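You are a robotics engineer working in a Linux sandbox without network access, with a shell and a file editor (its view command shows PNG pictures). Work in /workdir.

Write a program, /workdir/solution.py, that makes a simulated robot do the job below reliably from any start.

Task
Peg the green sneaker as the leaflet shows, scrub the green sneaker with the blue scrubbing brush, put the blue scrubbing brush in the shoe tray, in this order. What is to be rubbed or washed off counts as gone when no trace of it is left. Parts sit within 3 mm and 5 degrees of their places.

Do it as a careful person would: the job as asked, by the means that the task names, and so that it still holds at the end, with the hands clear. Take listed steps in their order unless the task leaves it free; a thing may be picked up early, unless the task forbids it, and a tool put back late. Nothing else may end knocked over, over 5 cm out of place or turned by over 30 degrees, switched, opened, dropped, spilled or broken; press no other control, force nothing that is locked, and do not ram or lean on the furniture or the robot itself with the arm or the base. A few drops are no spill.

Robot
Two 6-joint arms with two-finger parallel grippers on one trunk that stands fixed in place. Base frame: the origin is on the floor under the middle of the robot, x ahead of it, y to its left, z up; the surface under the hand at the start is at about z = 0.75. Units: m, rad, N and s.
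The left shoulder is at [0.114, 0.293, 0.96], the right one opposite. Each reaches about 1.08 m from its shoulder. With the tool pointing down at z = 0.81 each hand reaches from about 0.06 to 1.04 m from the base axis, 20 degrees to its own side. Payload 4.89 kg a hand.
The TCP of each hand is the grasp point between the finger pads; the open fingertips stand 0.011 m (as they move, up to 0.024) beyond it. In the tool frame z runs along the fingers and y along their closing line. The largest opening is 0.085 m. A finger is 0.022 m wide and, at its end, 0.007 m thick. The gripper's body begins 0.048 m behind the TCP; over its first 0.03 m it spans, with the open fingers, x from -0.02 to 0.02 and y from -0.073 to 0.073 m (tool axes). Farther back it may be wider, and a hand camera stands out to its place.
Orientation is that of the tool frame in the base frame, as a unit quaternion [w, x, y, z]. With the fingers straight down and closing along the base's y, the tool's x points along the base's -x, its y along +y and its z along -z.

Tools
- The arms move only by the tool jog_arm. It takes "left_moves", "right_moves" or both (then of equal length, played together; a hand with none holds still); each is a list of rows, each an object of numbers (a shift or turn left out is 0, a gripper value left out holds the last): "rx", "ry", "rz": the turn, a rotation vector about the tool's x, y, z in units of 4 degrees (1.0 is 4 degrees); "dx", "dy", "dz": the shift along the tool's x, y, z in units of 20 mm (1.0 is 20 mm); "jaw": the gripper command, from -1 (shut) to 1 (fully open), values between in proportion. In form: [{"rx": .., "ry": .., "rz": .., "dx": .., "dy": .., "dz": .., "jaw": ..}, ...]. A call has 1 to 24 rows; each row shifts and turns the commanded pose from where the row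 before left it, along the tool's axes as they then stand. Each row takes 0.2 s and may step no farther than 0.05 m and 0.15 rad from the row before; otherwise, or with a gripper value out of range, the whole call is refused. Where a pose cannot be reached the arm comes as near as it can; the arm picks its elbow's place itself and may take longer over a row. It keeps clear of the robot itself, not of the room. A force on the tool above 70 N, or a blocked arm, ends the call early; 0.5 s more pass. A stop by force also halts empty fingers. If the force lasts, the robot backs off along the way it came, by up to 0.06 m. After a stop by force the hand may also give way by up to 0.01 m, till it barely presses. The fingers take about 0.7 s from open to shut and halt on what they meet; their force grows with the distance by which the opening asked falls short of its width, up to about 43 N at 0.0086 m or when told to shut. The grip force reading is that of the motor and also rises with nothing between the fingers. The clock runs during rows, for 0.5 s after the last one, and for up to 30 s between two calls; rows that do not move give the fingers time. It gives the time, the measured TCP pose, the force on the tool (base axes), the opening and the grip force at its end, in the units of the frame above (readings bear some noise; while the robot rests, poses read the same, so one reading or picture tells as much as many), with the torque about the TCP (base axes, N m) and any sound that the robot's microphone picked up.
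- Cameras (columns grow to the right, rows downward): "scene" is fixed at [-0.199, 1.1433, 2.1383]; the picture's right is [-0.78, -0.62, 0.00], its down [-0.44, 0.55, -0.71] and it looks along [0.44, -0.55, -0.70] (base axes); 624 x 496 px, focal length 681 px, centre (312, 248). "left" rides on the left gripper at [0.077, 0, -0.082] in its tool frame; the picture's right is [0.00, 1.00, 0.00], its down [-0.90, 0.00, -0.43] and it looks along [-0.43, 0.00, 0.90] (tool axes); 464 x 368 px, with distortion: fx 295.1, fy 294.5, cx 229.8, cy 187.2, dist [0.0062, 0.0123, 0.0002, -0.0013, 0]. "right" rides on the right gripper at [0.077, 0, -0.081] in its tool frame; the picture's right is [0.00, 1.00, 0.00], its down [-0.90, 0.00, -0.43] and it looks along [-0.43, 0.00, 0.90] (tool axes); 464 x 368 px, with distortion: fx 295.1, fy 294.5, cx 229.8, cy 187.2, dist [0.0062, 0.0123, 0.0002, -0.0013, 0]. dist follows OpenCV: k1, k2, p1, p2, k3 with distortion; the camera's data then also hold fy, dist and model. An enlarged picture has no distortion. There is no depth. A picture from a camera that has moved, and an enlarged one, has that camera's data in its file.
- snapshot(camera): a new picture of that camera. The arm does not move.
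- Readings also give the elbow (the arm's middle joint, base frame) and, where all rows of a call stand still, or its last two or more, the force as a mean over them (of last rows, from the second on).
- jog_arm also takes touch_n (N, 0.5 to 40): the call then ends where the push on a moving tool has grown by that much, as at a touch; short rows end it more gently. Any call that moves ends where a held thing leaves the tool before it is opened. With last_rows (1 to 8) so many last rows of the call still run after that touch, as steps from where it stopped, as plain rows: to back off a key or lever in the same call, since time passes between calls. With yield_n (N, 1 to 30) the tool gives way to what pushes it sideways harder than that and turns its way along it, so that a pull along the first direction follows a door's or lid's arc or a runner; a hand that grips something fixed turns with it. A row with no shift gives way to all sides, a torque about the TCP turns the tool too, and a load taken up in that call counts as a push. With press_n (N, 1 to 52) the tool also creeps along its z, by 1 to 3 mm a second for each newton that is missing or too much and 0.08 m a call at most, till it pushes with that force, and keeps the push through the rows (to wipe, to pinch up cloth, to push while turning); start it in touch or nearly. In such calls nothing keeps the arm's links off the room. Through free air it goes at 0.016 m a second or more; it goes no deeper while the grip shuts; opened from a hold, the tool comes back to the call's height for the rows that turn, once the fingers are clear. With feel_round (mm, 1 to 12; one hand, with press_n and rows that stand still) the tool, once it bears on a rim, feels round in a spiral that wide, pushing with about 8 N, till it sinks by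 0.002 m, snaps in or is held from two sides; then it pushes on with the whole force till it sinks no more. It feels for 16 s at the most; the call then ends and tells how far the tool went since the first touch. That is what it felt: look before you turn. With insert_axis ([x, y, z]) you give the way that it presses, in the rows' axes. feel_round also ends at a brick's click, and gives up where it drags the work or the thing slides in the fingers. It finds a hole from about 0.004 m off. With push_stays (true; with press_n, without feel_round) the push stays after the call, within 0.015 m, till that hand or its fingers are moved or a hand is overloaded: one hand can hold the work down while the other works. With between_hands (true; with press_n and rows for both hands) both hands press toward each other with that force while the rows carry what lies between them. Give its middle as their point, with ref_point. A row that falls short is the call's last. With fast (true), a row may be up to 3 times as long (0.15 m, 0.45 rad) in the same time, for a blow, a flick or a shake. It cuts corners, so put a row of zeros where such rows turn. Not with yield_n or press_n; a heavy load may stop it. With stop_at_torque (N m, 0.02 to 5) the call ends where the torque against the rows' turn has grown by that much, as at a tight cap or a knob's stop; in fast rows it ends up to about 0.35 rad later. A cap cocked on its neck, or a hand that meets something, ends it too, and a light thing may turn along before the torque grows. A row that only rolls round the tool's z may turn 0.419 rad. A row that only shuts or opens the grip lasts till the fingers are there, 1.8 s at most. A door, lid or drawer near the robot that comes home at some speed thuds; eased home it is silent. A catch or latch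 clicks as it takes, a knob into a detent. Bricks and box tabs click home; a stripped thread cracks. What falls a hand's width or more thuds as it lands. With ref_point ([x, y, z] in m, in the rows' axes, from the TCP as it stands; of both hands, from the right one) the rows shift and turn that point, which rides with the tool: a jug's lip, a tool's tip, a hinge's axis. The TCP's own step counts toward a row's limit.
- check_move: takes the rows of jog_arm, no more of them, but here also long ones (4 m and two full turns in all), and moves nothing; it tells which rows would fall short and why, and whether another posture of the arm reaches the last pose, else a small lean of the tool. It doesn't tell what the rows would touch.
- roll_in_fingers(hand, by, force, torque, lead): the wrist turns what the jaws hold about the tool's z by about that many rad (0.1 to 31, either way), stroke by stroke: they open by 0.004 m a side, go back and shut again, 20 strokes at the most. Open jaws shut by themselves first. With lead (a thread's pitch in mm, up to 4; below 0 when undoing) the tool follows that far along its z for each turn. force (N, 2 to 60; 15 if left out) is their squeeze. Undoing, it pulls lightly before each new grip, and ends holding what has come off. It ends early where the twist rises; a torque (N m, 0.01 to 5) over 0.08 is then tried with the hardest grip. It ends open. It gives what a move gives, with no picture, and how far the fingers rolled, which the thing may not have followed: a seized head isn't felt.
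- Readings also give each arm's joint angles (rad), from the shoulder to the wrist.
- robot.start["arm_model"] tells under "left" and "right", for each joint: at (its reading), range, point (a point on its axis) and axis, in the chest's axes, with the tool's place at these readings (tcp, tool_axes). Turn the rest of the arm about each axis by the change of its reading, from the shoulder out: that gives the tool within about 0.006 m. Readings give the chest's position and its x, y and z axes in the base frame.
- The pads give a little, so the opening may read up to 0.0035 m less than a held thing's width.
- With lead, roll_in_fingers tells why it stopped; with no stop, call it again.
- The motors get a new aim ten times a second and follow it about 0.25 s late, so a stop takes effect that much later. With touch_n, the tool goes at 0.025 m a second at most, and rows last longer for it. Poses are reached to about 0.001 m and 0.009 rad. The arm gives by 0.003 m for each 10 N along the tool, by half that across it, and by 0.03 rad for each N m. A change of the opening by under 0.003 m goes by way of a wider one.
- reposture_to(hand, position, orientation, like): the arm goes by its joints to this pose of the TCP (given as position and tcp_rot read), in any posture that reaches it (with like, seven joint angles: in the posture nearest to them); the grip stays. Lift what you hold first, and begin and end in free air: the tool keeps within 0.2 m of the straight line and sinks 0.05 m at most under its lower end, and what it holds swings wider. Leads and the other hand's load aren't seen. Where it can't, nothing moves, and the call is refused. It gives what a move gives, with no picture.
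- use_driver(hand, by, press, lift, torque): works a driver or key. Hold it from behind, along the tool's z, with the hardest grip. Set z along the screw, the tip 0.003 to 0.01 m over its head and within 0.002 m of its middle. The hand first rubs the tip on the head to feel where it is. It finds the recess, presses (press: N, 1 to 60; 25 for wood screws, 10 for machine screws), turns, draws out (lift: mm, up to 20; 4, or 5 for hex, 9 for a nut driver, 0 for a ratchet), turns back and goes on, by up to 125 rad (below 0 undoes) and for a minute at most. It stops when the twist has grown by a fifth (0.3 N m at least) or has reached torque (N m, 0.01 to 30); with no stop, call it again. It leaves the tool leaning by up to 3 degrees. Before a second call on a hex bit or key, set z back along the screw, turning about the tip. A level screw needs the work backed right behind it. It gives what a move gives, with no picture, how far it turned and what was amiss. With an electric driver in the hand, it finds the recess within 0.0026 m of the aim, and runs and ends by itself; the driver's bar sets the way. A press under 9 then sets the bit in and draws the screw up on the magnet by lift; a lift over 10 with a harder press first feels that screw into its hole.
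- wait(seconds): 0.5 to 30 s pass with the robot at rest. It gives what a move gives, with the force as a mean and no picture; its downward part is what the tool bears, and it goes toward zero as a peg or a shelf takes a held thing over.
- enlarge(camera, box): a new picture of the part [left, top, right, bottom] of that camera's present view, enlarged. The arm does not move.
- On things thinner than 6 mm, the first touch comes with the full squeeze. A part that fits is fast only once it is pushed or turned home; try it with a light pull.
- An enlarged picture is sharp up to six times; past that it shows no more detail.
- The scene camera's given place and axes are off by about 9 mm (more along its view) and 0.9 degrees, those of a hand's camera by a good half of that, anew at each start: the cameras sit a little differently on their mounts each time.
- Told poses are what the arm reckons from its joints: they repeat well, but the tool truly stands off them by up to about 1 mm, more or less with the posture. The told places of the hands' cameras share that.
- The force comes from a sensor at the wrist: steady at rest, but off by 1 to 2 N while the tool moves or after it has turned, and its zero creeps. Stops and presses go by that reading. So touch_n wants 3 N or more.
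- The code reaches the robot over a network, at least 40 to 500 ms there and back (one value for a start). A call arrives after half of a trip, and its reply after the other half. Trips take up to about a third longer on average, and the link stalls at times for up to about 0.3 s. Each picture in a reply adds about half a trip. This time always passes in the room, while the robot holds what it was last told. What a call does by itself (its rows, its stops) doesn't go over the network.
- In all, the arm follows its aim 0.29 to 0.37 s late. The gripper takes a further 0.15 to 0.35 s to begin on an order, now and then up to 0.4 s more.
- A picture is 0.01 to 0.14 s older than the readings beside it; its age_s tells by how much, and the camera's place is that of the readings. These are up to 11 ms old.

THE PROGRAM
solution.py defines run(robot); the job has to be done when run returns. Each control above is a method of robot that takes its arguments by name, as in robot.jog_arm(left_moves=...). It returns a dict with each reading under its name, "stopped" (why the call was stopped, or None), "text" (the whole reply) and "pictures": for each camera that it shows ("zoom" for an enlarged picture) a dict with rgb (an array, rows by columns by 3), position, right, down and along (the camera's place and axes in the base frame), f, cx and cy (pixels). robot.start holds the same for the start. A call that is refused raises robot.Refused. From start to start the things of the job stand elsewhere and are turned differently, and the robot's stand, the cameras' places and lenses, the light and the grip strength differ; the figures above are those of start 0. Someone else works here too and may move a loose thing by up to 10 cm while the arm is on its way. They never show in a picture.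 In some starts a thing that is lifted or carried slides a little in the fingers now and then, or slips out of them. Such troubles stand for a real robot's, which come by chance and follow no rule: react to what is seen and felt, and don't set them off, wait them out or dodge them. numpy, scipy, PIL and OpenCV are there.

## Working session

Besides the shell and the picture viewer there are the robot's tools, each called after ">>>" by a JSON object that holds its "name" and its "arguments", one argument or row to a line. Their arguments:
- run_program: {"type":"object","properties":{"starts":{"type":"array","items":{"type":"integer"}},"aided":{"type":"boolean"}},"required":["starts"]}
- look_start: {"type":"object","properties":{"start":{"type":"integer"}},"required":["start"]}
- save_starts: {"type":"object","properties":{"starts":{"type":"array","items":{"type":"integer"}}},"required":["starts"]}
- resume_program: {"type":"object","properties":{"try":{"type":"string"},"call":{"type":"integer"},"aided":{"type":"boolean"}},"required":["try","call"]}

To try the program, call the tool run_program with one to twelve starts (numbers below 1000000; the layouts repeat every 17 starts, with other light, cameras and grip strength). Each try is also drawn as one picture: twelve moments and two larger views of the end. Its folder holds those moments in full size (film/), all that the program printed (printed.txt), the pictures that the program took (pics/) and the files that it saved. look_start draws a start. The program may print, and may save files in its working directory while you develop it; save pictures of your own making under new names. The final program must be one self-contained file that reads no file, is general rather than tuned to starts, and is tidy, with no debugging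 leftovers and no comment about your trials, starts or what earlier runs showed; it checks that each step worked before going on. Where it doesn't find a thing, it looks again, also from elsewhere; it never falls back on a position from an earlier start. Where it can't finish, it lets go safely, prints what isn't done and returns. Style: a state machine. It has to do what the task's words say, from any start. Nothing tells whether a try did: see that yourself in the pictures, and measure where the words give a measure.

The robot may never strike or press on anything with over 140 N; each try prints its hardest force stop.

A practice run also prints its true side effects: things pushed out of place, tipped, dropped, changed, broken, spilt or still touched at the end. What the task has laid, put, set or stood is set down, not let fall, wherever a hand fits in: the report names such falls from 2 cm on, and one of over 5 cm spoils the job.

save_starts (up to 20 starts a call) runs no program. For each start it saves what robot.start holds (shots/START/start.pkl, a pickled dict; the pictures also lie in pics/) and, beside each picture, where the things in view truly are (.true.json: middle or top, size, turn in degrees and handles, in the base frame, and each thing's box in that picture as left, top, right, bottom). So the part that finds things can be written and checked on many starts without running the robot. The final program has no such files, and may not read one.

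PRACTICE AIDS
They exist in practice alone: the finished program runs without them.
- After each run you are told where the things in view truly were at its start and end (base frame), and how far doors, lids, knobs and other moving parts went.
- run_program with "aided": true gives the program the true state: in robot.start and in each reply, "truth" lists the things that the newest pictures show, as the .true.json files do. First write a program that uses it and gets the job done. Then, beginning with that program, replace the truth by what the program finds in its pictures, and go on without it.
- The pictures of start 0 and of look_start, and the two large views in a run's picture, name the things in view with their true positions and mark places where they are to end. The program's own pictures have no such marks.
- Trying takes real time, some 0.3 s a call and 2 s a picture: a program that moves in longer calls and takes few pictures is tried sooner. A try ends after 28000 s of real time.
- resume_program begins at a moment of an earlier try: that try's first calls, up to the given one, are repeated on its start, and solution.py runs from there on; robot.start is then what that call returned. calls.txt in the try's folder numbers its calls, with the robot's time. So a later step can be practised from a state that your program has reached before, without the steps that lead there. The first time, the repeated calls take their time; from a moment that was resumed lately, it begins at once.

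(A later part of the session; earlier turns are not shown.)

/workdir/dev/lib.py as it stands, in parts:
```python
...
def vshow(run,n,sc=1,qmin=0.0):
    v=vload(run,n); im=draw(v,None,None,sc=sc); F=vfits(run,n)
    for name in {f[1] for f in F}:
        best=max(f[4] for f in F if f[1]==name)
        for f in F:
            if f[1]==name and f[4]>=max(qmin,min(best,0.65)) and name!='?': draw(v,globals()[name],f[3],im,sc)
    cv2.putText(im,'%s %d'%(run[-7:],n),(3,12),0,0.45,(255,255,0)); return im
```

```bash
cd /workdir/dev; W=190 ./lg 044_start86 140 215 | cut -c1-190 | grep -v "     fit" | head -120
```

```text
 140 223.2 jog l 22 [651.6 470.2 810.7] F [0.4,0.7,-1.2] M [-0.1,0.03,0.0] gap 0.0216 25.7 
 141 225.9 jog l 10 {'touch_n': 3.5} [651.4 470.1 777.9] F [-0.1,-1.0,1.2] M [0.12,0.01,0.01] gap 0.0216 25.3 row 10 (left touch 
 142 227.3 jog l 1 -0.1623529411764706 [651.4 470.1 777.9] F [0.0,-0.2,-0.1] M [0.04,0.0,0.01] gap 0.0352 0.0 
 143 228.8 jog l 4 [651.3 470.1 828.1] F [0.7,-0.8,-0.6] M [0.13,0.09,-0.02] gap 0.0352 0.0 
 143 228.8 STATE retrieve_peg
 144 231.4 jog l 9 [677.4 471. 977.3] F [-0.2,-0.3,-0.7] M [0.04,0.0,-0.03] gap 0.0352 0.0 
 145 231.4 askew 14 0.4s
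 146 234.7 jog l 10 [619.3 537.2 980. ] F [0.6,-1.4,-0.9] M [0.18,0.07,-0.01] gap 0.0352 0.1 
 147 234.7 fit PEG (628.0 495.4 766.3 | yaw 44.4 tilt 89.4) q 0.96 d [ 1.6 -1.9 -10.9 40.4 27.4 1.9]
 147 234.7 fit LYING_PEG (652.8 470.6 755.9 | yaw 134.7 tilt 1.3) q 0.96 d [-0.3 -0.3 -4.5 0.9 -5.2 0.4]
 147 234.7 fit LYING_PEG (652.9 470.7 755.8 | yaw 134.7 tilt 1.7) q 0.96 d [-1.7 -2.3 -4.8 -6.6 -0.3 0.1]
 147 234.7 fit LYING_PEG (652.8 470.7 755.8 | yaw 134.7 tilt 1.3) q 0.96 d [-2. -2.8 -6.3 -7.5 -0.6 0.2]
 147 234.7 fit PEG (628.0 495.4 766.3 | yaw 44.0 tilt 89.3) q 0.96 d [ 3.9 -2.8 -18.3 32.1 43.1 4.9]
 147 234.7 fit LYING_PEG (650.9 468.7 756.1 | yaw 134.7 tilt 12.9) q 0.96 d [-2.2 -1.1 -8. 4.8 -1.2 0.4]
 147 234.7 fit PEG (628.0 495.3 766.4 | yaw 44.5 tilt 89.5) q 0.96 d [ 8.3 -12.4 -36.4 50.5 31.9 1.9]
 147 234.7 fit PEG (634.7 489.5 761.4 | yaw -1.9 tilt 8.3) q 0.53 d [ -0.2 0.2 -13.7 0.1 0.1 -0.8]
 148 237.9 jog l 10 [ 661.7 471.7 1066.3] F [-0.5,0.3,-0.2] M [-0.03,-0.06,-0.03] gap 0.0352 0.1 
 149 237.9 fit TRAY (648.7 426.4 749.8 | yaw 3.0 tilt 0.1) q 0.91 d [ 9.8 -0.7 -0.2 0. -0.1 3. ]
 149 237.9 fit TRAY (705.7 429.4 750.0 | yaw 3.0 tilt 0.1) q 0.61 d [ 6.7 -2. 0. 0. -0.1 -0. ]
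 149 237.9 fit TRAY (603.7 424.1 749.7 | yaw 2.9 tilt 0.1) q 0.66 d [ 0.6 -3. -0.3 0. -0.1 -0.1]
 149 237.9 fit TRAY (769.3 432.7 750.1 | yaw 3.0 tilt 0.0) q 0.54 d [-1.9 -6.3 0.1 -0. 0. -0. ]
 149 237.9 STATE stand_peg
 150 239.7 jog l 1 -0.05882352941176472 [ 661.6 471.9 1067.5] F [0.2,-0.2,0.2] M [0.02,0.04,-0.04] gap 0.0405 0.1 
 151 244.7 jog l 21 [642.9 480.9 842.5] F [-2.2,1.4,-0.6] M [-0.2,-0.23,-0.06] gap 0.0399 0.0 
 152 244.7 fit LYING_PEG (652.6 470.5 754.0 | yaw -45.3 tilt 0.0) q 0.00 d [-0. -0. 0. 0. 0. 0.]
 152 244.7 SETBACK the thing is no longer where it was seen
 153 245.8 jog r 1 [ 430.4 -560. 1079.2] F [-0.1,-0.3,0.2] M [0.05,0.0,0.05] gap 0.0852 0.0 
 154 246.8 jog l 1 [642.8 480.9 842.4] F [-2.1,1.9,-0.4] M [-0.22,-0.21,-0.09] gap 0.0399 0.0 
 155 248.2 jog l 3 [643.3 481.3 882.5] F [-1.7,1.4,0.0] M [-0.15,-0.14,-0.09] gap 0.0405 0.1 
 155 248.2 STATE retrieve_peg
 156 252.9 jog l 20 [677.4 471.4 977.2] F [-1.2,0.4,0.2] M [-0.04,-0.15,-0.03] gap 0.0399 0.1 
 157 252.9 askew 12 0.5s
 158 256.4 jog l 10 [601.5 436.1 963.3] F [0.8,0.1,-0.7] M [-0.02,0.1,-0.02] gap 0.0399 0.1 
 159 256.4 fit LYING_PEG (613.8 390.5 757.4 | yaw 44.8 tilt 2.4) q 0.99 d [ 0.9 0.1 -1.7 2.4 -6.2 1.5]
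 159 256.4 fit LYING_PEG (614.5 389.8 757.5 | yaw 44.9 tilt 3.3) q 0.99 d [-0.4 -0.7 -3.3 -0.4 -2.1 0.3]
 159 256.4 fit LYING_PEG (614.5 389.8 757.5 | yaw 44.9 tilt 3.4) q 0.99 d [ 0.3 -0.7 -3.1 -0.8 -4.8 0.9]
 159 256.4 fit LYING_PEG (613.7 390.6 757.5 | yaw 44.9 tilt 3.2) q 0.99 d [-1.1 -1.3 -6. 2. -2. 0.5]
 159 256.4 fit PEG (639.4 414.6 766.6 | yaw -41.1 tilt 87.1) q 0.99 d [ 0.5 0.4 -10.1 33.4 -35.1 -3.2]
 159 256.4 fit PEG (634.7 409.8 766.0 | yaw 7.6 tilt 33.5) q 0.51 d [ -2. -2.8 -37.9 13.1 -21.5 0.4]
 159 256.4 fit PEG (632.2 407.7 765.4 | yaw 0.1 tilt 11.9) q 0.54 d [ -0.2 -0.2 -23.8 -0.2 0.3 -1.1]
 159 256.4 fit PEG (639.2 414.8 767.5 | yaw -44.0 tilt 88.2) q 0.99 d [ 0.4 -1.2 -17.2 48.8 -25.9 -1.2]
 160 258.2 jog l 1 -0.19999999999999996 [601.5 436. 963.3] F [0.3,-0.2,-0.5] M [0.0,0.03,0.01] gap 0.034 0.0 
 161 262.7 jog l 15 [574.4 368.8 887.6] F [-1.4,-3.3,1.8] M [-0.11,0.15,0.29] gap 0.034 0.1 row 15 (left hand): the arm was blocked {'the left forearm leant on something,up to 92 N': '','har
 161 262.7 SETBACK stopped in row 15 (left hand): the arm was blocked; the commanded pose is now the measured one
 162 263.7 jog r 1 [ 430.4 -559.9 1079.2] F [-0.2,-0.6,0.2] M [0.1,0.0,0.04] gap 0.0852 0.0 {'hardest press of base,trunk or arm so far': '35 N','stops so far': '1'}
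 163 264.6 jog l 1 [574.5 368.9 887.5] F [-1.2,-3.3,1.3] M [-0.06,0.1,0.32] gap 0.034 0.1 {'hardest press of base,trunk or arm so far': '35 N','stops so far': '1'}
 164 265.9 jog l 3 [574.6 368.5 927.7] F [-0.9,-3.0,1.8] M [-0.13,0.14,0.27] gap 0.034 0.0 {'hardest press of base,trunk or arm so far': '35 N','stops so far': '1'}
 164 265.9 STATE check_pegs
 165 269.5 jog l 13 [ 537. 127.7 1041.8] F [-0.8,-1.1,-0.1] M [0.17,-0.14,0.03] gap 0.034 0.1 {'hardest press of base,trunk or arm so far': '35 N','stops so far': '1'}
 166 269.5 fit PEG (642.0 113.1 773.6 | yaw -89.5 tilt 0.1) q 0.00 d [ 0. 0. 0. -0. -0. -0.]
 166 269.5 fit PEG (543.5 -47.0 773.4 | yaw -89.5 tilt 0.1) q 0.00 d [-0. 0. 0. -0. -0. -0.]
 166 269.5 fit PEG (573.0 279.9 773.5 | yaw -89.5 tilt 0.1) q 0.00 d [ 0. -0. 0. -0. -0. -0.]
 166 269.5 STATE retrieve_peg
 167 272.3 jog l 9 [676.4 470.6 977.7] F [-0.2,-0.2,-0.2] M [0.02,-0.03,-0.03] gap 0.0343 0.1 {'hardest press of base,trunk or arm so far': '35 N','stops so far': '1'}
 168 272.3 askew 14 0.5s
 169 275.7 jog l 10 [603.3 435.7 964.8] F [1.1,0.2,-0.5] M [-0.01,0.14,-0.06] gap 0.034 0.1 {'hardest press of base,trunk or arm so far': '35 N','stops so far': '1'}
 170 275.7 fit LYING_PEG (615.1 387.8 754.8 | yaw 44.8 tilt 7.3) q 0.99 d [-1.1 -1.8 -6.5 -3.7 -1.8 0.2]
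 170 275.7 fit LYING_PEG (613.2 389.6 754.9 | yaw 44.6 tilt 7.1) q 0.97 d [ 0.2 -0.2 -5.1 5.9 -5.2 1.5]
 170 275.7 fit LYING_PEG (613.4 389.4 754.8 | yaw 44.6 tilt 6.1) q 0.99 d [ 0.4 -0.3 -4.6 4.6 -5.8 1.7]
 170 275.7 fit LYING_PEG (613.7 389.2 754.9 | yaw 44.7 tilt 3.9) q 0.99 d [-1.3 -1.8 -8.1 1.7 -2.2 0.6]
 170 275.7 fit PEG (639.7 412.8 762.8 | yaw -39.3 tilt 85.5) q 0.98 d [ -2.1 -2. -12.5 32.1 -33.1 -4.5]
 170 275.7 fit PEG (632.7 406.9 763.6 | yaw 0.5 tilt 11.9) q 0.55 d [ -0.1 -0.2 -25.4 -0.2 0.2 -0.6]
 170 275.7 fit PEG (633.4 405.7 761.2 | yaw 1.0 tilt 16.0) q 0.57 d [ 0.2 0.2 -13.5 0.1 -0.2 0.4]
 170 275.7 fit PEG (632.6 406.9 763.7 | yaw 0.1 tilt 11.9) q 0.55 d [ -0.3 -0.3 -30.9 -0.3 0.3 -0.7]
 171 279.0 jog l 10 [ 658.7 427.1 1066.9] F [-0.6,0.5,0.6] M [-0.07,-0.07,-0.04] gap 0.0343 0.0 {'hardest press of base,trunk or arm so far': '35 N','stops so far': '1'}
 172 279.0 fit TRAY (648.5 426.1 749.8 | yaw 2.9 tilt 0.1) q 0.93 d [-0.2 -0.3 -0.2 0. -0.1 -0. ]
 172 279.0 fit TRAY (648.5 426.1 749.8 | yaw 2.9 tilt 0.1) q 0.93 d [ 3.6 -4.5 -0.2 0. -0.1 -0.1]
 172 279.0 fit TRAY (700.9 428.8 750.0 | yaw 2.9 tilt 0.1) q 0.60 d [ 0.1 -1.6 -0. 0. -0.1 -0.1]
 172 279.0 fit TRAY (605.3 423.9 749.7 | yaw 2.9 tilt 0.1) q 0.67 d [ 0.5 -2.5 -0.3 0. -0.1 -0.1]
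 172 279.0 fit TRAY (748.8 431.2 750.1 | yaw 3.0 tilt 0.0) q 0.57 d [ 3.9 -3.4 0.1 0. -0. -0. ]
 173 281.1 jog l 1 0.8823529411764706 [ 659.6 427.1 1066.8] F [-0.8,0.0,-0.2] M [0.01,-0.08,-0.04] gap 0.0804 0.0 {'hardest press of base,trunk or arm so far': '35 N','stops so far': '1'}
 174 283.8 jog l 10 [623.4 379.4 842.3] F [-0.3,-0.4,-0.1] M [0.05,-0.05,0.02] gap 0.0801 0.0 {'hardest press of base,trunk or arm so far': '35 N','stops so far': '1'}
 175 284.8 jog l 1 [623.5 379.4 842. ] F [0.0,-1.0,-0.7] M [0.11,-0.01,0.03] gap 0.0801 0.0 {'hardest press of base,trunk or arm so far': '35 N','stops so far': '1'}
 176 288.0 jog l 12 {'touch_n': 5} [623.6 379.2 781.5] F [-0.6,0.4,0.3] M [-0.04,-0.06,0.01] gap 0.0801 0.0 {'hardest press of base,trunk or arm so far': '35 N','stops so far': '1'}
 177 290.2 jog l 1 -1.0 [623.6 379.2 781.6] F [-0.2,0.6,0.3] M [-0.08,-0.02,-0.02] gap 0.0 16.6 {'hardest press of base,trunk or arm so far': '35 N','stops so far': '1'}
 178 292.5 jog l 1 0.9294117647058824 [623.6 379.2 781.6] F [0.4,0.3,0.8] M [0.01,0.08,-0.02] gap 0.0825 0.0 {'hardest press of base,trunk or arm so far': '35 N','stops so far': '1'}
 178 292.5 SETBACK the left hand gripped 82 mm of nothing known
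 179 293.4 jog r 1 [ 430.4 -559.9 1079.2] F [0.2,0.0,0.1] M [0.0,0.03,0.05] gap 0.0852 0.0 {'hardest press of base,trunk or arm so far': '35 N','stops so far': '1'}
 180 294.4 jog l 1 [623.6 379.2 781.6] F [-0.1,0.2,0.9] M [0.0,0.02,-0.01] gap 0.0825 0.1 {'hardest press of base,trunk or arm so far': '35 N','stops so far': '1'}
 181 295.8 jog l 3 [623.6 379.2 821.7] F [0.1,-0.4,0.3] M [0.08,0.01,-0.02] gap 0.0825 0.1 {'hardest press of base,trunk or arm so far': '35 N','stops so far': '1'}
 181 295.8 STATE check_pegs
 182 298.6 jog l 10 [ 535.1 128.3 1040.9] F [-0.4,0.0,0.8] M [0.02,-0.03,-0.01] gap 0.0819 0.1 {'hardest press of base,trunk or arm so far': '35 N','stops so far': '1'}
 183 298.6 fit PEG (642.0 113.1 773.6 | yaw -89.5 tilt 0.1) q 0.00 d [ 0. 0. 0. -0. -0. -0.]
 183 298.6 fit PEG (543.5 -47.0 773.4 | yaw -89.5 tilt 0.1) q 0.00 d [-0. 0. 0. -0. -0. -0.]
 183 298.6 fit PEG (573.0 279.9 773.5 | yaw -89.5 tilt 0.1) q 0.00 d [ 0. -0. 0. -0. -0. -0.]
 183 298.6 STATE retrieve_peg
 184 301.4 jog l 9 [676.9 470.7 977.9] F [-1.2,0.1,1.6] M [0.01,-0.21,-0.02] gap 0.0825 0.1 {'hardest press of base,trunk or arm so far': '35 N','stops so far': '1'}
 185 301.4 askew 11 0.4s
 186 304.8 jog l 10 [610.1 470.2 962.1] F [1.0,0.2,-0.2] M [-0.02,0.16,-0.03] gap 0.0825 0.0 {'hardest press of base,trunk or arm so far': '35 N','stops so far': '1'}
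 187 304.8 fit LYING_PEG (623.2 423.1 755.8 | yaw 52.1 tilt 7.3) q 0.99 d [ 0.9 -2.5 -1.7 -10.6 -5. 0.4]
 187 304.8 fit LYING_PEG (622.1 424.0 755.9 | yaw 52.1 tilt 2.5) q 1.00 d [ 0.8 -0.8 -2.2 -2.1 -4.7 0.6]
 187 304.8 fit LYING_PEG (621.4 424.4 755.7 | yaw 52.1 tilt 5.6) q 0.99 d [ 0.7 -0.2 -2.8 2.2 -4.5 0.8]
 187 304.8 fit LYING_PEG (622.4 423.7 755.6 | yaw 52.2 tilt 2.9) q 0.99 d [ 0.7 -1.5 -3.2 -4.6 -4.4 0.5]
 187 304.8 fit PEG (638.7 443.7 762.0 | yaw 2.0 tilt 11.8) q 0.53 d [ -0.1 0.1 -14.4 0.1 0.1 2.6]
 187 304.8 fit PEG (638.1 444.2 763.2 | yaw 0.2 tilt 7.9) q 0.52 d [ -0.5 0.4 -24.3 2.3 3.4 1.6]
 187 304.8 fit PEG (644.1 451.8 764.9 | yaw -36.0 tilt 86.7) q 0.99 d [ -0.1 -1.6 -19. 53. -25. -1.6]
 187 304.8 fit PEG (640.1 446.3 763.6 | yaw 2.1 tilt 29.5) q 0.48 d [ 0.8 1.1 -35.1 18.7 -15.1 1.2]
 188 306.8 jog l 1 -0.19999999999999996 [610. 470.3 962. ] F [1.1,-0.1,-0.4] M [0.0,0.15,-0.03] gap 0.034 0.0 {'hardest press of base,trunk or arm so far': '35 N','stops so far': '1'}
 189 311.1 jog l 20 [598.6 399.6 947.6] F [-3.1,-3.0,2.4] M [-0.27,0.18,-0.07] gap 0.034 0.1 row 19 (left hand): the arm was blocked (forearm on something outside) {'the left forearm leant o
 189 311.1 REACH 0.0,2.009,4.63,2.587,-0.312] | left_elbow: [0.3929,0.3551,1.2159] | left hand out of reach,approached as far as the arm can: row 19 (row 19: the arm would meet the robot's b
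 189 311.1 SETBACK stopped in row 19 (left hand): the arm was blocked (forearm on something outside); the commanded pose is now the measured one
 190 312.1 jog r 1 [ 430. -559.7 1079.6] F [-0.1,0.2,-0.2] M [-0.03,-0.02,0.06] gap 0.0852 0.0 {'the left forearm leant on something,up to 18 N': '','hardest press of base,trunk or arm so fa
 191 313.1 jog l 1 [598.3 399.7 947.6] F [-2.9,-3.4,2.0] M [-0.22,0.14,-0.02] gap 0.034 0.2 {'the left forearm leant on something,up to 18 N': '','hardest press of base,trunk or arm so far':
 192 314.4 jog l 3 [599.1 399. 986.5] F [-3.5,-3.3,1.6] M [-0.18,0.09,-0.1] gap 0.034 0.0 {'the left forearm leant on something,up to 18 N': '','hardest press of base,trunk or arm so far': '
 192 314.4 STATE check_pegs
 193 317.5 jog l 12 [ 536.4 127.3 1039.6] F [-0.7,-1.1,0.5] M [0.15,-0.08,0.02] gap 0.034 0.0 {'hardest press of base,trunk or arm so far': '55 N','stops so far': '2'}
 194 317.5 fit PEG (642.0 113.1 773.6 | yaw -89.5 tilt 0.1) q 0.00 d [ 0. 0. 0. -0. -0. -0.]
 194 317.5 fit PEG (543.5 -47.0 773.4 | yaw -89.5 tilt 0.1) q 0.00 d [-0. 0. 0. -0. -0. -0.]
 194 317.5 fit PEG (573.0 279.9 773.5 | yaw -89.5 tilt 0.1) q 0.00 d [ 0. -0. 0. -0. -0. -0.]
 194 317.5 STATE retrieve_peg
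 195 320.4 jog l 9 [676.4 470.2 976.7] F [-0.4,0.9,0.9] M [-0.13,-0.08,-0.04] gap 0.034 0.1 {'hardest press of base,trunk or arm so far': '55 N','stops so far': '2'}
 196 320.4 askew 11 0.4s
 197 323.8 jog l 10 [609.9 469.4 962.4] F [1.0,-0.2,-0.2] M [0.04,0.15,-0.03] gap 0.034 0.0 {'hardest press of base,trunk or arm so far': '55 N','stops so far': '2'}
 198 323.8 fit LYING_PEG (621.9 424.0 755.5 | yaw 52.3 tilt 2.9) q 0.99 d [ 1.1 -0.7 -2.5 -1.1 -5.6 1. ]
 198 323.8 fit LYING_PEG (622.5 423.6 755.4 | yaw 52.3 tilt 2.4) q 0.99 d [ 1.1 -1.5 -2.9 -4.6 -5.4 0.8]
 198 323.8 fit LYING_PEG (622.9 423.3 755.4 | yaw 52.3 tilt 4.2) q 0.99 d [ 1. -2. -3.3 -6.4 -5.1 0.6]
 198 323.8 fit LYING_PEG (621.6 424.1 755.6 | yaw 52.3 tilt 4.0) q 0.99 d [ 0.7 -0.4 -3.7 1.6 -4.4 0.8]
 198 323.8 fit PEG (638.2 443.9 761.3 | yaw -0.9 tilt 8.0) q 0.51 d [ -0.5 0.6 -13.7 2.4 3.2 -2.9]
 198 323.8 fit PEG (638.0 444.1 762.3 | yaw -4.2 tilt 8.0) q 0.50 d [ -0.6 0.5 -24.6 2.1 3.4 -3.2]
 198 323.8 fit PEG (638.6 443.5 762.1 | yaw 0.7 tilt 12.0) q 0.51 d [ 0. 0.1 -34.8 0.1 -0. -0.7]
```

```bash
cd /workdir/dev; ls /workdir/runs/044_start86 | grep -v "^v0\|^state" ; grep -n "snapshot" /workdir/runs/044_start86/log.txt | sed -n '1,200p' | awk '{ $1=""; print }' | grep -o "^ *[0-9]* [0-9.]* \|tray \[[^]]*\] [-0-9.]*" | paste -sd' ' | fold -w 200 | head -20; cat py; sed -n 1,80p lib.py
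```

```text
calls.txt
film
film.png
fits.pkl
log.txt
pics
printed.txt
solution.py
 3 4.8  tray [652, 469, 756] -90.0  5 7.6  tray [652, 469, 756] -90.0  7 10.5  tray [652, 469, 756] -90.0  9 13.3  tray [652, 469, 756] -90.0  11 15.9   13 19.1   15 21.0   17 23.4   19 25.1   21 27.7
   24 34.0  tray [652, 469, 756] -90.0  30 44.6   38 57.1   40 59.7   43 65.1   52 81.0   55 86.5  tray [652, 469, 756] -90.0  61 97.1  tray [652, 469, 756] -90.0  69 109.4   71 112.1  tray [652, 469,
 756] -90.0  74 115.7  tray [652, 469, 756] -90.0  79 124.1  tray [651, 471, 756] -90.0  81 125.9  tray [651, 471, 756] -90.0  83 130.7  tray [651, 471, 756] -90.0  85 133.1   87 135.0   93 144.5   96
 149.4   101 157.6   107 167.0   109 169.1   112 173.0   116 176.9   128 195.1   130 197.5  tray [651, 471, 756] -90.0  132 200.9  tray [651, 471, 756] -90.0  134 204.1  tray [651, 471, 756] -90.0  14
5 231.4  tray [648, 426, 756] -87.0  147 234.7  tray [648, 426, 756] -87.0  149 237.9  tray [648, 426, 756] -87.0  152 244.7  tray [648, 426, 756] -87.0  157 252.9  tray [648, 426, 756] -87.0  159 256
.4  tray [648, 426, 756] -87.0  166 269.5  tray [648, 426, 756] -87.0  168 272.3  tray [648, 426, 756] -87.0  170 275.7  tray [648, 426, 756] -87.0  172 279.0  tray [648, 426, 756] -87.0  183 298.6  t
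ray [648, 426, 756] -87.0  185 301.4  tray [648, 426, 756] -87.0  187 304.8  tray [648, 426, 756] -87.0  194 317.5  tray [648, 426, 756] -87.0  196 320.4  tray [648, 426, 756] -87.0  198 323.8  tray [
648, 426, 756] -87.0  200 327.1  tray [648, 426, 756] -87.0  212 354.3  tray [648, 426, 756] -87.0  214 357.8  tray [648, 426, 756] -87.0  216 361.1  tray [648, 426, 756] -87.0  219 367.9  tray [648, 
426, 756] -87.0  227 386.3   237 402.2   241 406.0   249 420.2  tray [648, 426, 756] -87.0  254 427.1  tray [648, 426, 756] -87.0  259 434.7  tray [648, 426, 756] -87.0  262 438.6   266 442.1  tray [6
48, 426, 756] -87.0  278 460.7  tray [648, 426, 756] -87.0  280 463.0   282 466.4   284 469.5  tray [648, 426, 756] -87.0  296 496.5  tray [648, 426, 756] -87.0  298 499.8  tray [648, 426, 756] -87.0 
 300 503.1  tray [648, 426, 756] -87.0  303 509.9  tray [648, 426, 756] -87.0  311 527.6  tray [648, 426, 756] -87.0  321 543.5   325 547.6   333 563.0   338 569.9   343 578.6  tray [648, 426, 756] -8
7.0  346 582.5   350 585.9  tray [648, 426, 756] -87.0  362 603.7  tray [648, 426, 756] -87.0  364 605.9   366 609.3  tray [648, 426, 756] -87.0  368 612.5  tray [648, 426, 756] -87.0  381 645.8  tray
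 [648, 426, 756] -87.0  383 649.2  tray [648, 426, 756] -87.0  385 652.5  tray [648, 426, 756] -87.0  388 659.2  tray [648, 426, 756] -87.0  396 676.7  tray [648, 426, 756] -87.0  406 692.8   410 697.
6  tray [648, 426, 756] -87.0  418 714.9   423 721.8  tray [648, 426, 756] -87.0  427 730.2  tray [648, 426, 756] -87.0  429 732.8  tray [648, 426, 756] -87.0  431 735.1  tray [648, 426, 756] -87.0  4
33 737.7  tray [648, 426, 756] -87.0  435 740.3  tray [648, 426, 756] -87.0  437 742.9  tray [648, 426, 756] -87.0  439 745.4  tray [648, 426, 756] -87.0  441 747.2   444 751.9  tray [648, 426, 756] -
87.0  457 774.2   459 778.5  tray [648, 426, 756] -87.0  472 806.6   479 818.0   485 826.7   492 838.0 
#!/bin/bash
# py : run python code from stdin with lib loaded
cd /workdir/dev; (echo "from lib import *"; cat) > /workdir/dev/_t$$.py; python _t$$.py; rm -f _t$$.py
import sys; sys.path.insert(0,"/workdir/dev")
import glob,pickle,os,sys,time
exec(''.join(open(f).read() for f in sorted(glob.glob('/workdir/dev/src/[a-d]_*.py'))))
from data import load,SUR,mont,things
np.set_printoptions(precision=2,suppress=True,linewidth=170)
MOUNT=frame(np.array([[0,1,0],[-0.9028,0,-0.43],[-0.43,0,0.9028]]).T,(76.8,0,-82))
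def mk(p,corr=np.eye(4),gap=85): return View(p,corr,MOUNT,gap)
def draw(view,shape,pose,im=None,sc=2,col=(255,0,255)):
    if im is None:
        im=view.rgb.copy(); c,_=cv2.findContours(255-view.free,cv2.RETR_LIST,cv2.CHAIN_APPROX_NONE); cv2.drawContours(im,c,-1,(255,0,0),1)
        im=cv2.resize(im,None,fx=sc,fy=sc,interpolation=cv2.INTER_CUBIC)
    if shape is not None:
      P,N,T=edge_samples(view,shape,pose)
      for u in view.project(apply(pose,P)): cv2.circle(im,tuple(((u+0.5)*sc-0.5).round().astype(int).tolist()),0 if sc<2 else 1,col,-1)
    return im
def tpose(t,z,dyaw=0): return shift(t['centre'][0]*1000,t['centre'][1]*1000,z)@turn(z=t['yaw']+dyaw)
def cals():
    if os.path.exists('/workdir/dev/cal2.pkl'): return pickle.load(open('/workdir/dev/cal2.pkl','rb'))
    C={}
    for d in SUR:
        S=load(d); C[d]=dict(l=calibrate([mk(S[k]) for k in 'o0 o1 s0 s1 s2 s3 s4 s5 s6 s7 c0 c1 c2 r0 r2'.split()])[0],r=calibrate([mk(S['b%d'%k]) for k in range(6)])[0])
    pickle.dump(C,open('/workdir/dev/cal2.pkl','wb')); return C
def vload(run,n,pre='v'):
    d=pickle.load(open('/workdir/runs/%s/%s%04d.pkl'%(run,pre,n),'rb')); p=dict(d['pic']); p['rgb']=cv2.imdecode(p['rgb'],1); v=View(p,d['corr'],d['mount'],d['gap']); v.truth=d['truth']; v.gap=d['gap']; return v
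def vfits(run,n): return [f for f in pickle.load(open('/workdir/runs/%s/fits.pkl'%run,'rb')) if f[0]==n]
def vshow(run,n,sc=1,qmin=0.0):
    v=vload(run,n); im=draw(v,None,None,sc=sc); F=vfits(run,n)
    for name in {f[1] for f in F}:
        best=max(f[4] for f in F if f[1]==name)
        for f in F:
            if f[1]==name and f[4]>=max(qmin,min(best,0.65)) and name!='?': draw(v,globals()[name],f[3],im,sc)
    cv2.putText(im,'%s %d'%(run[-7:],n),(3,12),0,0.45,(255,255,0)); return im
```

```bash
cd /workdir/dev; W=170 ./lg 044_start86 128 146 | grep -v "     fit" | cut -c1-170; ./py <<E
r='044_start86'
ims=[vshow(r,n,1,2) for n in (130,132,134,145,147,152)]
import numpy as np
cv2.imwrite('/tmp/m.png',np.vstack([np.hstack(ims[:3]),np.hstack(ims[3:])])[...,::-1])
E
```

```text
 128 195.1 fit PEG (642.0 113.1 773.6 | yaw -89.5 tilt 0.1) q 0.00 d [ 0. 0. 0. -0. -0. -0.]
 128 195.1 fit PEG (543.5 -47.0 773.4 | yaw -89.5 tilt 0.1) q 0.00 d [-0. 0. 0. -0. -0. -0.]
 128 195.1 fit PEG (573.0 279.9 773.5 | yaw -89.5 tilt 0.1) q 0.00 d [ 0. -0. 0. -0. -0. -0.]
 128 195.1 STATE retrieve_peg
 129 197.5 jog l 7 [748. 305.3 977.6] F [0.9,0.3,-1.1] M [-0.04,0.13,-0.01] gap 0.0 21.3 
 130 197.5 askew 15 0.4s
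 131 200.9 jog l 10 [688.3 392.9 981.8] F [1.8,-0.3,-1.6] M [-0.02,0.21,-0.05] gap 0.0 21.0 
 132 200.9 fit LYING_PEG (704.1 353.7 753.6 | yaw 1.1 tilt 6.1) q 0.86 d [ 13.3 8.8 -20. 13.3 -17.9 -4.7]
 132 200.9 fit LYING_PEG (704.3 357.7 755.1 | yaw 1.6 tilt 24.8) q 0.86 d [ 2.4 3.3 -4.1 13. -7.6 0.4]
 132 200.9 fit PEG (678.9 353.5 758.8 | yaw -1.3 tilt 9.5) q 0.53 d [ -0. -0.1 -20. -0. 0. -1.2]
 132 200.9 fit PEG (678.9 353.5 759.1 | yaw -1.8 tilt 9.5) q 0.50 d [ 0.1 -0. -26.5 0. 0. -0.4]
 132 200.9 fit PEG (678.8 353.5 759.1 | yaw -2.1 tilt 9.6) q 0.53 d [ -0. 0.1 -15.2 0.2 -0.1 0.4]
 132 200.9 fit PEG (678.9 353.5 759.1 | yaw 3.8 tilt 9.5) q 0.53 d [ 0.5 -0.2 -38.3 0.1 -0.3 2.3]
 132 200.9 fit LYING_PEG (705.4 350.2 752.6 | yaw 3.5 tilt 10.8) q 0.89 d [ -3.3 -6. -8.4 -26.2 9.5 1.4]
 132 200.9 fit PEG (678.7 343.7 817.8 | yaw -0.0 tilt 10.5) q 0.32 d [-0.5 -0. 7.9 -0.3 4.5 -0.5]
 133 204.1 jog l 10 [ 660.6 420.1 1067.4] F [0.6,0.5,-0.3] M [-0.08,0.11,-0.03] gap 0.0 20.9 
 134 204.1 fit TRAY (650.9 471.0 749.9 | yaw 0.4 tilt 0.0) q 0.81 d [12.9 -5. -0.1 -0. -0. 0.4]
 134 204.1 fit TRAY (724.9 471.6 750.0 | yaw 0.5 tilt 0.0) q 0.56 d [10.9 -4.4 -0. -0. -0. 0.5]
 134 204.1 fit TRAY (735.2 471.7 749.9 | yaw 0.5 tilt 0.0) q 0.54 d [ 5.2 -4.3 -0.1 -0. -0. 0.5]
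 135 206.0 jog l 1 -0.15294117647058825 [ 660.6 420.1 1067.3] F [0.5,-0.2,0.0] M [0.01,0.07,-0.01] gap 0.036 0.0 
 136 208.1 jog l 7 [704.2 352.2 839. ] F [0.0,-0.1,0.4] M [-0.02,0.02,0.0] gap 0.036 0.0 
 137 209.1 jog l 1 [704.1 352.3 838.9] F [0.6,-0.7,0.0] M [0.08,0.1,0.0] gap 0.036 0.1 
 138 212.2 jog l 12 {'touch_n': 5} [705.6 352.1 779.4] F [-0.1,0.2,-0.7] M [-0.04,-0.04,-0.01] gap 0.036 0.2 
 139 218.0 jog l 1 -1.0 [705.6 352.1 779.8] F [0.1,0.5,0.4] M [0.01,-0.22,-0.14] gap 0.0245 25.6 
 140 223.2 jog l 22 [651.6 470.2 810.7] F [0.4,0.7,-1.2] M [-0.1,0.03,0.0] gap 0.0216 25.7 
 141 225.9 jog l 10 {'touch_n': 3.5} [651.4 470.1 777.9] F [-0.1,-1.0,1.2] M [0.12,0.01,0.01] gap 0.0216 25.3 row 10 (left touch 
 142 227.3 jog l 1 -0.1623529411764706 [651.4 470.1 777.9] F [0.0,-0.2,-0.1] M [0.04,0.0,0.01] gap 0.0352 0.0 
 143 228.8 jog l 4 [651.3 470.1 828.1] F [0.7,-0.8,-0.6] M [0.13,0.09,-0.02] gap 0.0352 0.0 
 143 228.8 STATE retrieve_peg
 144 231.4 jog l 9 [677.4 471. 977.3] F [-0.2,-0.3,-0.7] M [0.04,0.0,-0.03] gap 0.0352 0.0 
 145 231.4 askew 14 0.4s
 146 234.7 jog l 10 [619.3 537.2 980. ] F [0.6,-1.4,-0.9] M [0.18,0.07,-0.01] gap 0.0352 0.1 
```

View /tmp/m.png

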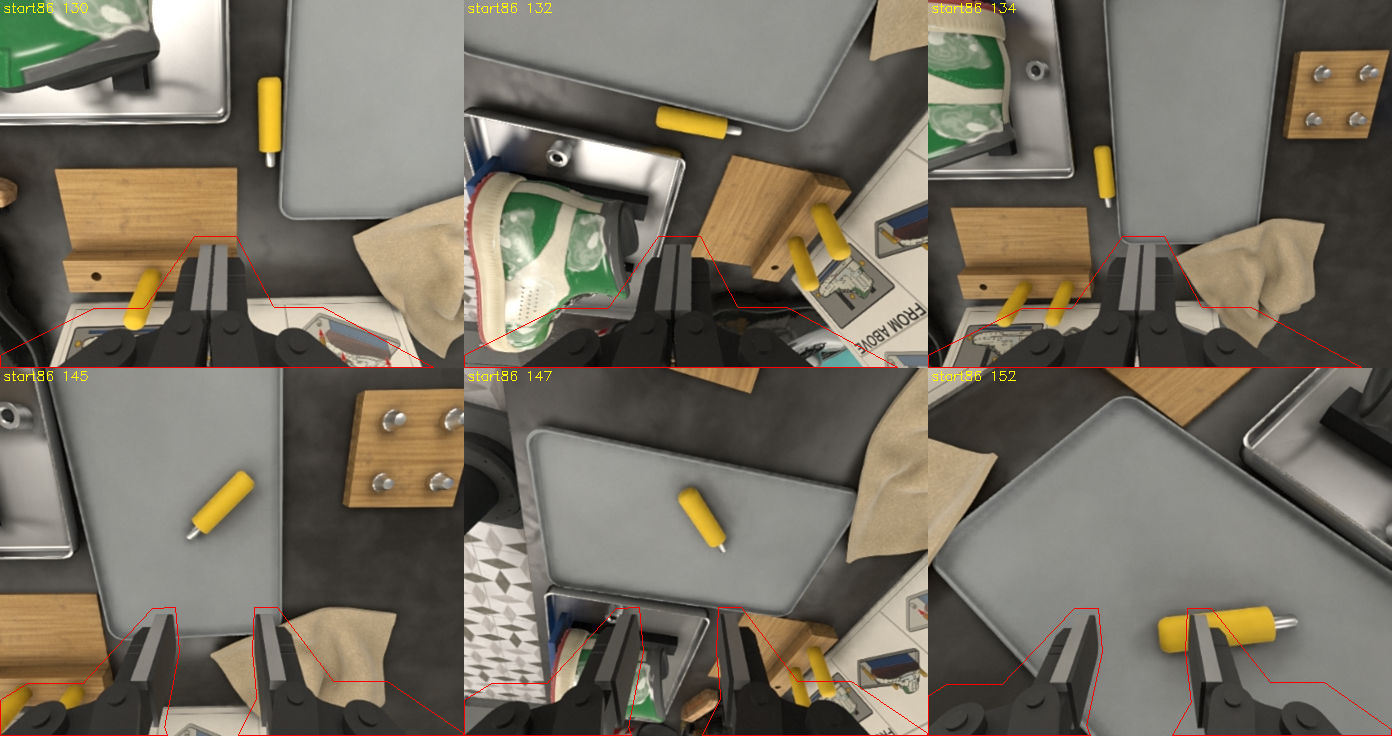

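```bash
cd /workdir/dev; W=150 ./lg 044_start86 447 520 | grep -v "     fit" | sed "s/{'hardest.*//" | cut -c1-200 | head -90; ./py <<E
r='044_start86'
ims=[vshow(r,n,1,0.5) for n in (457,459,472)]
cv2.imwrite('/tmp/m.png',np.hstack(ims)[...,::-1])
E
```

```text
 447 758.0 jog r 1 -1.0 [ 558.3 -409.2 774.4] F [-0.4,0.3,0.0] M [-0.01,-0.07,0.01] gap 0.0219 26.5 
 447 758.0 STATE hand_over
 448 759.4 jog r 3 [ 558.2 -409.2 815.1] F [-1.0,0.8,-0.9] M [-0.12,-0.14,-0.02] gap 0.0219 25.6 
 449 763.1 jog r 15 [ 617.3 -329.9 999.6] F [-1.7,1.0,-2.1] M [-0.14,-0.23,0.11] gap 0.0219 25.3 
 449 763.1 FORCED DROP
 450 765.1 jog r 6 [ 617.2 -329.7 1000.1] F [-0.9,-0.2,-0.9] M [0.14,-0.12,-0.04] gap 0.0381 0.0 
 451 766.4 jog r 1 -1.0 [ 617.4 -329.8 1000. ] F [-0.3,-0.3,-0.5] M [0.12,-0.08,0.01] gap 0.0 20.3 
 451 766.4 SETBACK the right hand lost what it held
 452 767.4 jog r 1 [ 617.4 -329.8 1000. ] F [-0.2,-0.1,-0.5] M [0.1,-0.07,0.01] gap 0.0 20.6 
 453 768.3 jog l 1 [ 659.3 427.1 1063.9] F [2.7,-0.2,-0.8] M [0.05,0.39,0.05] gap 0.0304 0.1 
 453 768.3 STATE retrieve_brush
 454 770.5 jog r 7 [ 428.9 -558.8 1080.4] F [-1.7,1.0,-1.6] M [-0.11,-0.23,0.1] gap 0.0 21.1 
 455 772.0 jog l 4 [ 519.9 330. 1077.9] F [2.0,-0.6,-1.7] M [0.09,0.3,0.05] gap 0.0304 0.1 
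 456 774.2 jog r 7 [ 630.5 -328.9 1056.4] F [-1.5,0.9,-1.6] M [-0.11,-0.21,0.12] gap 0.0 20.4 
 457 774.2 askew 3 1.4s
 458 778.5 jog r 10 [ 474.4 -100.9 1029.4] F [-4.0,2.5,-1.9] M [-0.34,-0.43,0.38] gap 0.0 20.8 
 459 778.5 fit BRUSH_DOWN (492.9 -173.5 742.8 | yaw 61.5 tilt 15.2) q 0.62 d [ 5.4 6.5 -13.4 7.5 -1.4 -0.2]
 459 778.5 fit BRUSH_DOWN (493.0 -173.5 742.8 | yaw 61.5 tilt 15.0) q 0.62 d [ 7.3 10.4 -20.5 9.9 -3.2 -0.4]
 459 778.5 fit BRUSH_DOWN (493.0 -173.5 742.8 | yaw 61.6 tilt 14.8) q 0.61 d [ 11.4 16.4 -27.8 13.6 -5.3 -1.1]
 459 778.5 bristles_up True
 461 780.6 jog r 1 0.05882352941176472 [ 474.5 -101.1 1029.8] F [-4.2,2.9,-1.9] M [-0.39,-0.47,0.38] gap 0.0456 0.1 
 462 783.2 jog r 9 [ 501.5 -174.8 866.3] F [-2.5,1.9,-3.0] M [-0.06,-0.28,0.22] gap 0.0456 0.0 
 463 784.5 jog r 3 [ 501.9 -175.2 820.9] F [-2.4,1.5,-3.0] M [-0.01,-0.25,0.24] gap 0.0456 0.0 
 464 786.7 jog r 7 {'touch_n': 5} [ 501.8 -175.3 786.4] F [-0.4,0.0,0.5] M [-0.03,-0.08,-0.01] gap 0.0456 0.1 
 465 788.6 jog r 1 -1.0 [ 502.4 -175.1 788.8] F [-0.3,0.7,6.9] M [0.13,-0.23,0.02] gap 0.0145 25.5 
 465 788.6 STATE hand_over
 466 790.0 jog r 3 [ 501.9 -175.9 826. ] F [-0.7,0.7,-1.4] M [-0.11,-0.11,-0.02] gap 0.0121 25.9 
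 467 795.5 jog r 24 [ 611.3 -322. 997.8] F [0.3,0.2,0.9] M [-0.11,-0.04,-0.2] gap 0.0121 25.7 
 468 796.5 jog r 1 [ 617.1 -329.6 1000.1] F [0.3,0.2,0.8] M [-0.1,-0.04,-0.19] gap 0.0121 26.1 
 469 800.7 jog r 17 [ 617.8 -329.7 999.8] F [2.3,-2.5,3.6] M [-0.76,-0.34,0.04] gap 0.0121 26.0 
 470 802.3 jog l 1 0.6470588235294117 [ 520.1 330.5 1078. ] F [2.8,-0.4,-0.8] M [0.06,0.41,0.05] gap 0.0704 0.1 
 471 806.6 jog l 17 [ 672.2 -207.1 1044.1] F [2.8,1.4,-3.3] M [-0.5,0.03,-0.4] gap 0.0704 0.0 
 472 806.6 fit BRUSH_DOWN (630.0 -334.3 997.7 | yaw -179.4 tilt 70.3) q 0.22 d [-2.6 -0.6 0.1 0.4 0.6 -0. ]
 472 806.6 fit BRUSH_DOWN (622.4 -336.0 997.3 | yaw 167.8 tilt 70.5) q 0.22 d [-0.3 -0.4 -0.1 0. -0.6 -1.1]
 472 806.6 fit BRUSH_DOWN (642.5 -329.6 999.0 | yaw -168.9 tilt 70.9) q 0.29 d [-10.6 -1. 0.1 0.5 -0.1 -0.4]
 472 806.6 fit BRUSH_DOWN (643.3 -334.2 997.5 | yaw -178.7 tilt 70.5) q 0.30 d [-3.9 -0.8 0.2 0.5 1.6 -0.6]
 472 806.6 fit BRUSH_DOWN (638.7 -339.2 996.0 | yaw 166.7 tilt 71.1) q 0.26 d [-4.9 -0.5 -0. 0.6 -1.6 -1.4]
 472 806.6 fit BRUSH_DOWN (643.7 -329.4 999.0 | yaw -167.3 tilt 71.0) q 0.32 d [ 0.2 -1. 0.1 0.5 1.5 0.1]
 472 806.6 fit BRUSH_DOWN (619.0 -334.4 997.9 | yaw -179.8 tilt 70.1) q 0.22 d [-3.6 -0.4 0.1 0.2 0.4 -0.4]
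 472 806.6 fit BRUSH_DOWN (613.3 -334.1 998.2 | yaw 168.6 tilt 70.5) q 0.21 d [-2.9 -0.2 0.1 0.1 0.1 -0.4]
 472 806.6 fit BRUSH_DOWN (625.2 -333.3 998.2 | yaw -168.8 tilt 70.6) q 0.21 d [-4.9 -0.4 0.1 0.2 -0.1 0.1]
 472 806.6 SETBACK the brush isn't seen in the right hand
 473 807.9 jog r 1 [ 617.4 -329.7 1000. ] F [2.5,-2.5,2.9] M [-0.68,-0.37,0.05] gap 0.0121 25.9 
 474 808.9 jog l 1 [ 672.5 -206.8 1044. ] F [2.3,1.5,-3.1] M [-0.48,0.0,-0.35] gap 0.0704 0.0 
 475 810.8 jog r 24 [ 606.1 -315.5 997.4] F [0.6,0.2,3.5] M [-0.58,0.06,-0.2] gap 0.0121 25.6 {'the right forearm leant on something,up to 30 N': '','
 475 810.8 REACH .0,1.73,-0.504,0.346,-3.06] | right_elbow: [0.334,-0.568,1.2488] | right hand out of reach,approached as far as the arm can: row 6 (r
 475 810.8 STATE hand_over
 476 812.6 jog r 5 [ 617. -330. 998.3] F [1.8,-1.6,3.3] M [-0.68,-0.31,-0.07] gap 0.0121 25.6 {'the right forearm leant on something,up to 21 N': '','
 477 813.5 jog l 1 0.6470588235294117 [ 672.7 -206.2 1044.2] F [2.8,1.4,-3.1] M [-0.48,0.02,-0.41] gap 0.0704 0.1 {'the right wrist leant on something
 478 818.0 jog l 18 [ 672.4 -206. 1043.6] F [2.1,1.6,-3.2] M [-0.47,-0.01,-0.31] gap 0.0704 0.1 {'the right wrist leant on something,up to 6 N': '','h
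 479 818.0 fit BRUSH_DOWN (631.5 -334.1 996.1 | yaw 179.5 tilt 70.6) q 0.24 d [-4.3 -1.8 -0.1 0.6 -0. -1.5]
 479 818.0 fit BRUSH_DOWN (624.1 -336.1 995.5 | yaw 166.9 tilt 71.4) q 0.24 d [-2.2 -1.6 -0.1 0.8 -1.6 -1.3]
 479 818.0 fit BRUSH_DOWN (640.6 -329.8 997.3 | yaw -169.1 tilt 71.1) q 0.27 d [-8.9 -2.1 -0. 0.7 -0.2 -0.8]
 479 818.0 fit BRUSH_DOWN (649.4 -333.7 995.9 | yaw -179.4 tilt 71.0) q 0.32 d [-10.3 -2.1 0.2 1. 0.9 -1.1]
 479 818.0 fit BRUSH_DOWN (634.6 -338.0 994.4 | yaw 168.6 tilt 71.1) q 0.27 d [-0.9 -2. -0. 0.6 0.1 -0.7]
 479 818.0 fit BRUSH_DOWN (646.4 -328.6 997.5 | yaw -169.2 tilt 71.3) q 0.30 d [-2.8 -2.3 -0.1 0.9 -0.4 -0.7]
 479 818.0 fit BRUSH_DOWN (616.3 -334.4 996.3 | yaw 176.9 tilt 70.7) q 0.23 d [-1.1 -1.5 -0.2 0.7 -3.2 -0.7]
 479 818.0 fit BRUSH_DOWN (608.2 -333.1 997.0 | yaw 168.0 tilt 71.1) q 0.24 d [ 2. -1.3 -0.1 0.6 -1.1 0.6]
 479 818.0 fit BRUSH_DOWN (629.8 -332.1 996.8 | yaw -169.4 tilt 71.1) q 0.25 d [-9.8 -1.8 0. 0.8 -0.7 -0.4]
 479 818.0 SETBACK the brush isn't seen in the right hand
 480 819.4 jog r 1 [ 617.1 -330.4 997.9] F [1.8,-1.9,3.3] M [-0.71,-0.3,-0.04] gap 0.0121 26.0 
 481 820.4 jog l 1 [ 672.4 -205.8 1043.8] F [2.5,0.9,-2.6] M [-0.37,0.02,-0.36] gap 0.0704 0.0 
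 481 820.4 STATE hand_over
 482 821.3 jog r 1 [ 617.2 -330.5 999. ] F [1.9,-1.5,3.4] M [-0.67,-0.33,-0.05] gap 0.0121 25.6 
 483 822.3 jog l 1 0.6470588235294117 [ 672.4 -205.9 1043.8] F [2.9,0.7,-2.6] M [-0.37,0.04,-0.39] gap 0.0704 0.0 
 484 826.7 jog l 18 [ 672. -206.5 1044.8] F [3.0,1.3,-2.5] M [-0.41,0.08,-0.43] gap 0.0704 0.1 
 485 826.7 fit BRUSH_DOWN (631.2 -334.5 996.9 | yaw 179.9 tilt 70.5) q 0.25 d [-4. -1.1 0. 0.5 0.2 -0.9]
 485 826.7 fit BRUSH_DOWN (620.8 -335.8 996.6 | yaw 167.9 tilt 70.7) q 0.24 d [ 1.2 -1. -0.1 0.3 -0.5 -1. ]
 485 826.7 fit BRUSH_DOWN (643.3 -329.4 998.2 | yaw -168.8 tilt 71.0) q 0.27 d [-11.6 -1.6 0.1 0.6 -0. -0.5]
 485 826.7 fit BRUSH_DOWN (643.4 -334.4 996.7 | yaw 179.9 tilt 70.5) q 0.29 d [-4.2 -1.3 -0. 0.5 0.3 -1.3]
 485 826.7 fit BRUSH_DOWN (636.4 -338.7 995.2 | yaw 168.5 tilt 71.0) q 0.27 d [-2.7 -1.3 0. 0.6 0.1 -0.9]
 485 826.7 fit BRUSH_DOWN (646.8 -328.8 998.3 | yaw -168.2 tilt 71.2) q 0.31 d [-3.1 -1.7 0.1 0.8 0.6 -0.1]
 485 826.7 fit BRUSH_DOWN (615.5 -334.8 997.1 | yaw 176.0 tilt 70.4) q 0.21 d [-0.3 -0.8 -0.2 0.4 -4.1 -0.6]
 485 826.7 fit BRUSH_DOWN (611.5 -334.0 997.5 | yaw 166.9 tilt 70.8) q 0.21 d [-1.3 -0.8 -0.1 0.2 -1.9 -0.2]
 485 826.7 fit BRUSH_DOWN (626.6 -333.1 997.5 | yaw -169.3 tilt 70.7) q 0.23 d [-6.5 -1.1 -0. 0.4 -0.5 -0.5]
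 485 826.7 SETBACK the brush isn't seen in the right hand
 486 828.0 jog r 1 [ 617. -330.4 999. ] F [2.8,-1.9,2.4] M [-0.58,-0.36,0.08] gap 0.0121 25.4 
 487 829.0 jog l 1 [ 672.3 -206.3 1044.6] F [1.9,1.3,-3.1] M [-0.45,-0.02,-0.28] gap 0.0704 0.0 
 488 831.0 jog r 24 [ 606. -316.7 993.8] F [0.1,-0.7,3.7] M [-0.61,0.1,-0.19] gap 0.0121 25.8 {'the right forearm leant on something,up to 11 N': '','
 488 831.0 REACH 1.735,-0.51,0.347,-3.067] | right_elbow: [0.3349,-0.5699,1.2471] | right hand out of reach,approached as far as the arm can: row 6 (r
 488 831.0 STATE hand_over
 489 832.7 jog r 5 [ 616.6 -330. 1000.2] F [1.9,-2.3,0.9] M [-0.49,-0.35,0.01] gap 0.0121 26.0 {'the right wrist leant on something,up to 9 N': '','ha
 490 833.7 jog l 1 0.6470588235294117 [ 672.5 -206.2 1044.1] F [2.7,1.2,-3.2] M [-0.47,0.02,-0.39] gap 0.0704 0.1 {'the right wrist leant on something
 491 838.0 jog l 18 [ 672.7 -205.8 1044.5] F [2.5,0.4,-3.0] M [-0.42,0.01,-0.3] gap 0.0704 0.1 {'the right wrist leant on something,up to 6 N': '','ha
 492 838.0 fit BRUSH_DOWN (633.0 -334.3 997.7 | yaw -179.4 tilt 70.3) q 0.27 d [-6. -0.7 0.1 0.2 1. -1.1]
 492 838.0 fit BRUSH_DOWN (622.3 -336.1 997.3 | yaw 169.2 tilt 70.6) q 0.23 d [-0.5 -0.5 0. 0.2 0.6 -0.5]
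 492 838.0 fit BRUSH_DOWN (642.3 -329.7 999.0 | yaw -169.1 tilt 71.0) q 0.28 d [-10.8 -1.1 0.1 0.5 -0.3 -0.5]
 492 838.0 fit BRUSH_DOWN (642.1 -334.2 997.6 | yaw -178.4 tilt 70.5) q 0.30 d [-3.1 -0.9 0.1 0.4 1.9 -0.7]
 492 838.0 fit BRUSH_DOWN (636.1 -338.8 996.2 | yaw 168.1 tilt 70.9) q 0.26 d [-2.6 -0.6 -0. 0.4 -0.2 -1.4]
 492 838.0 fit BRUSH_DOWN (643.4 -329.6 999.1 | yaw -168.4 tilt 71.0) q 0.29 d [ 0.2 -1.1 0. 0.5 0.3 -0.3]
```

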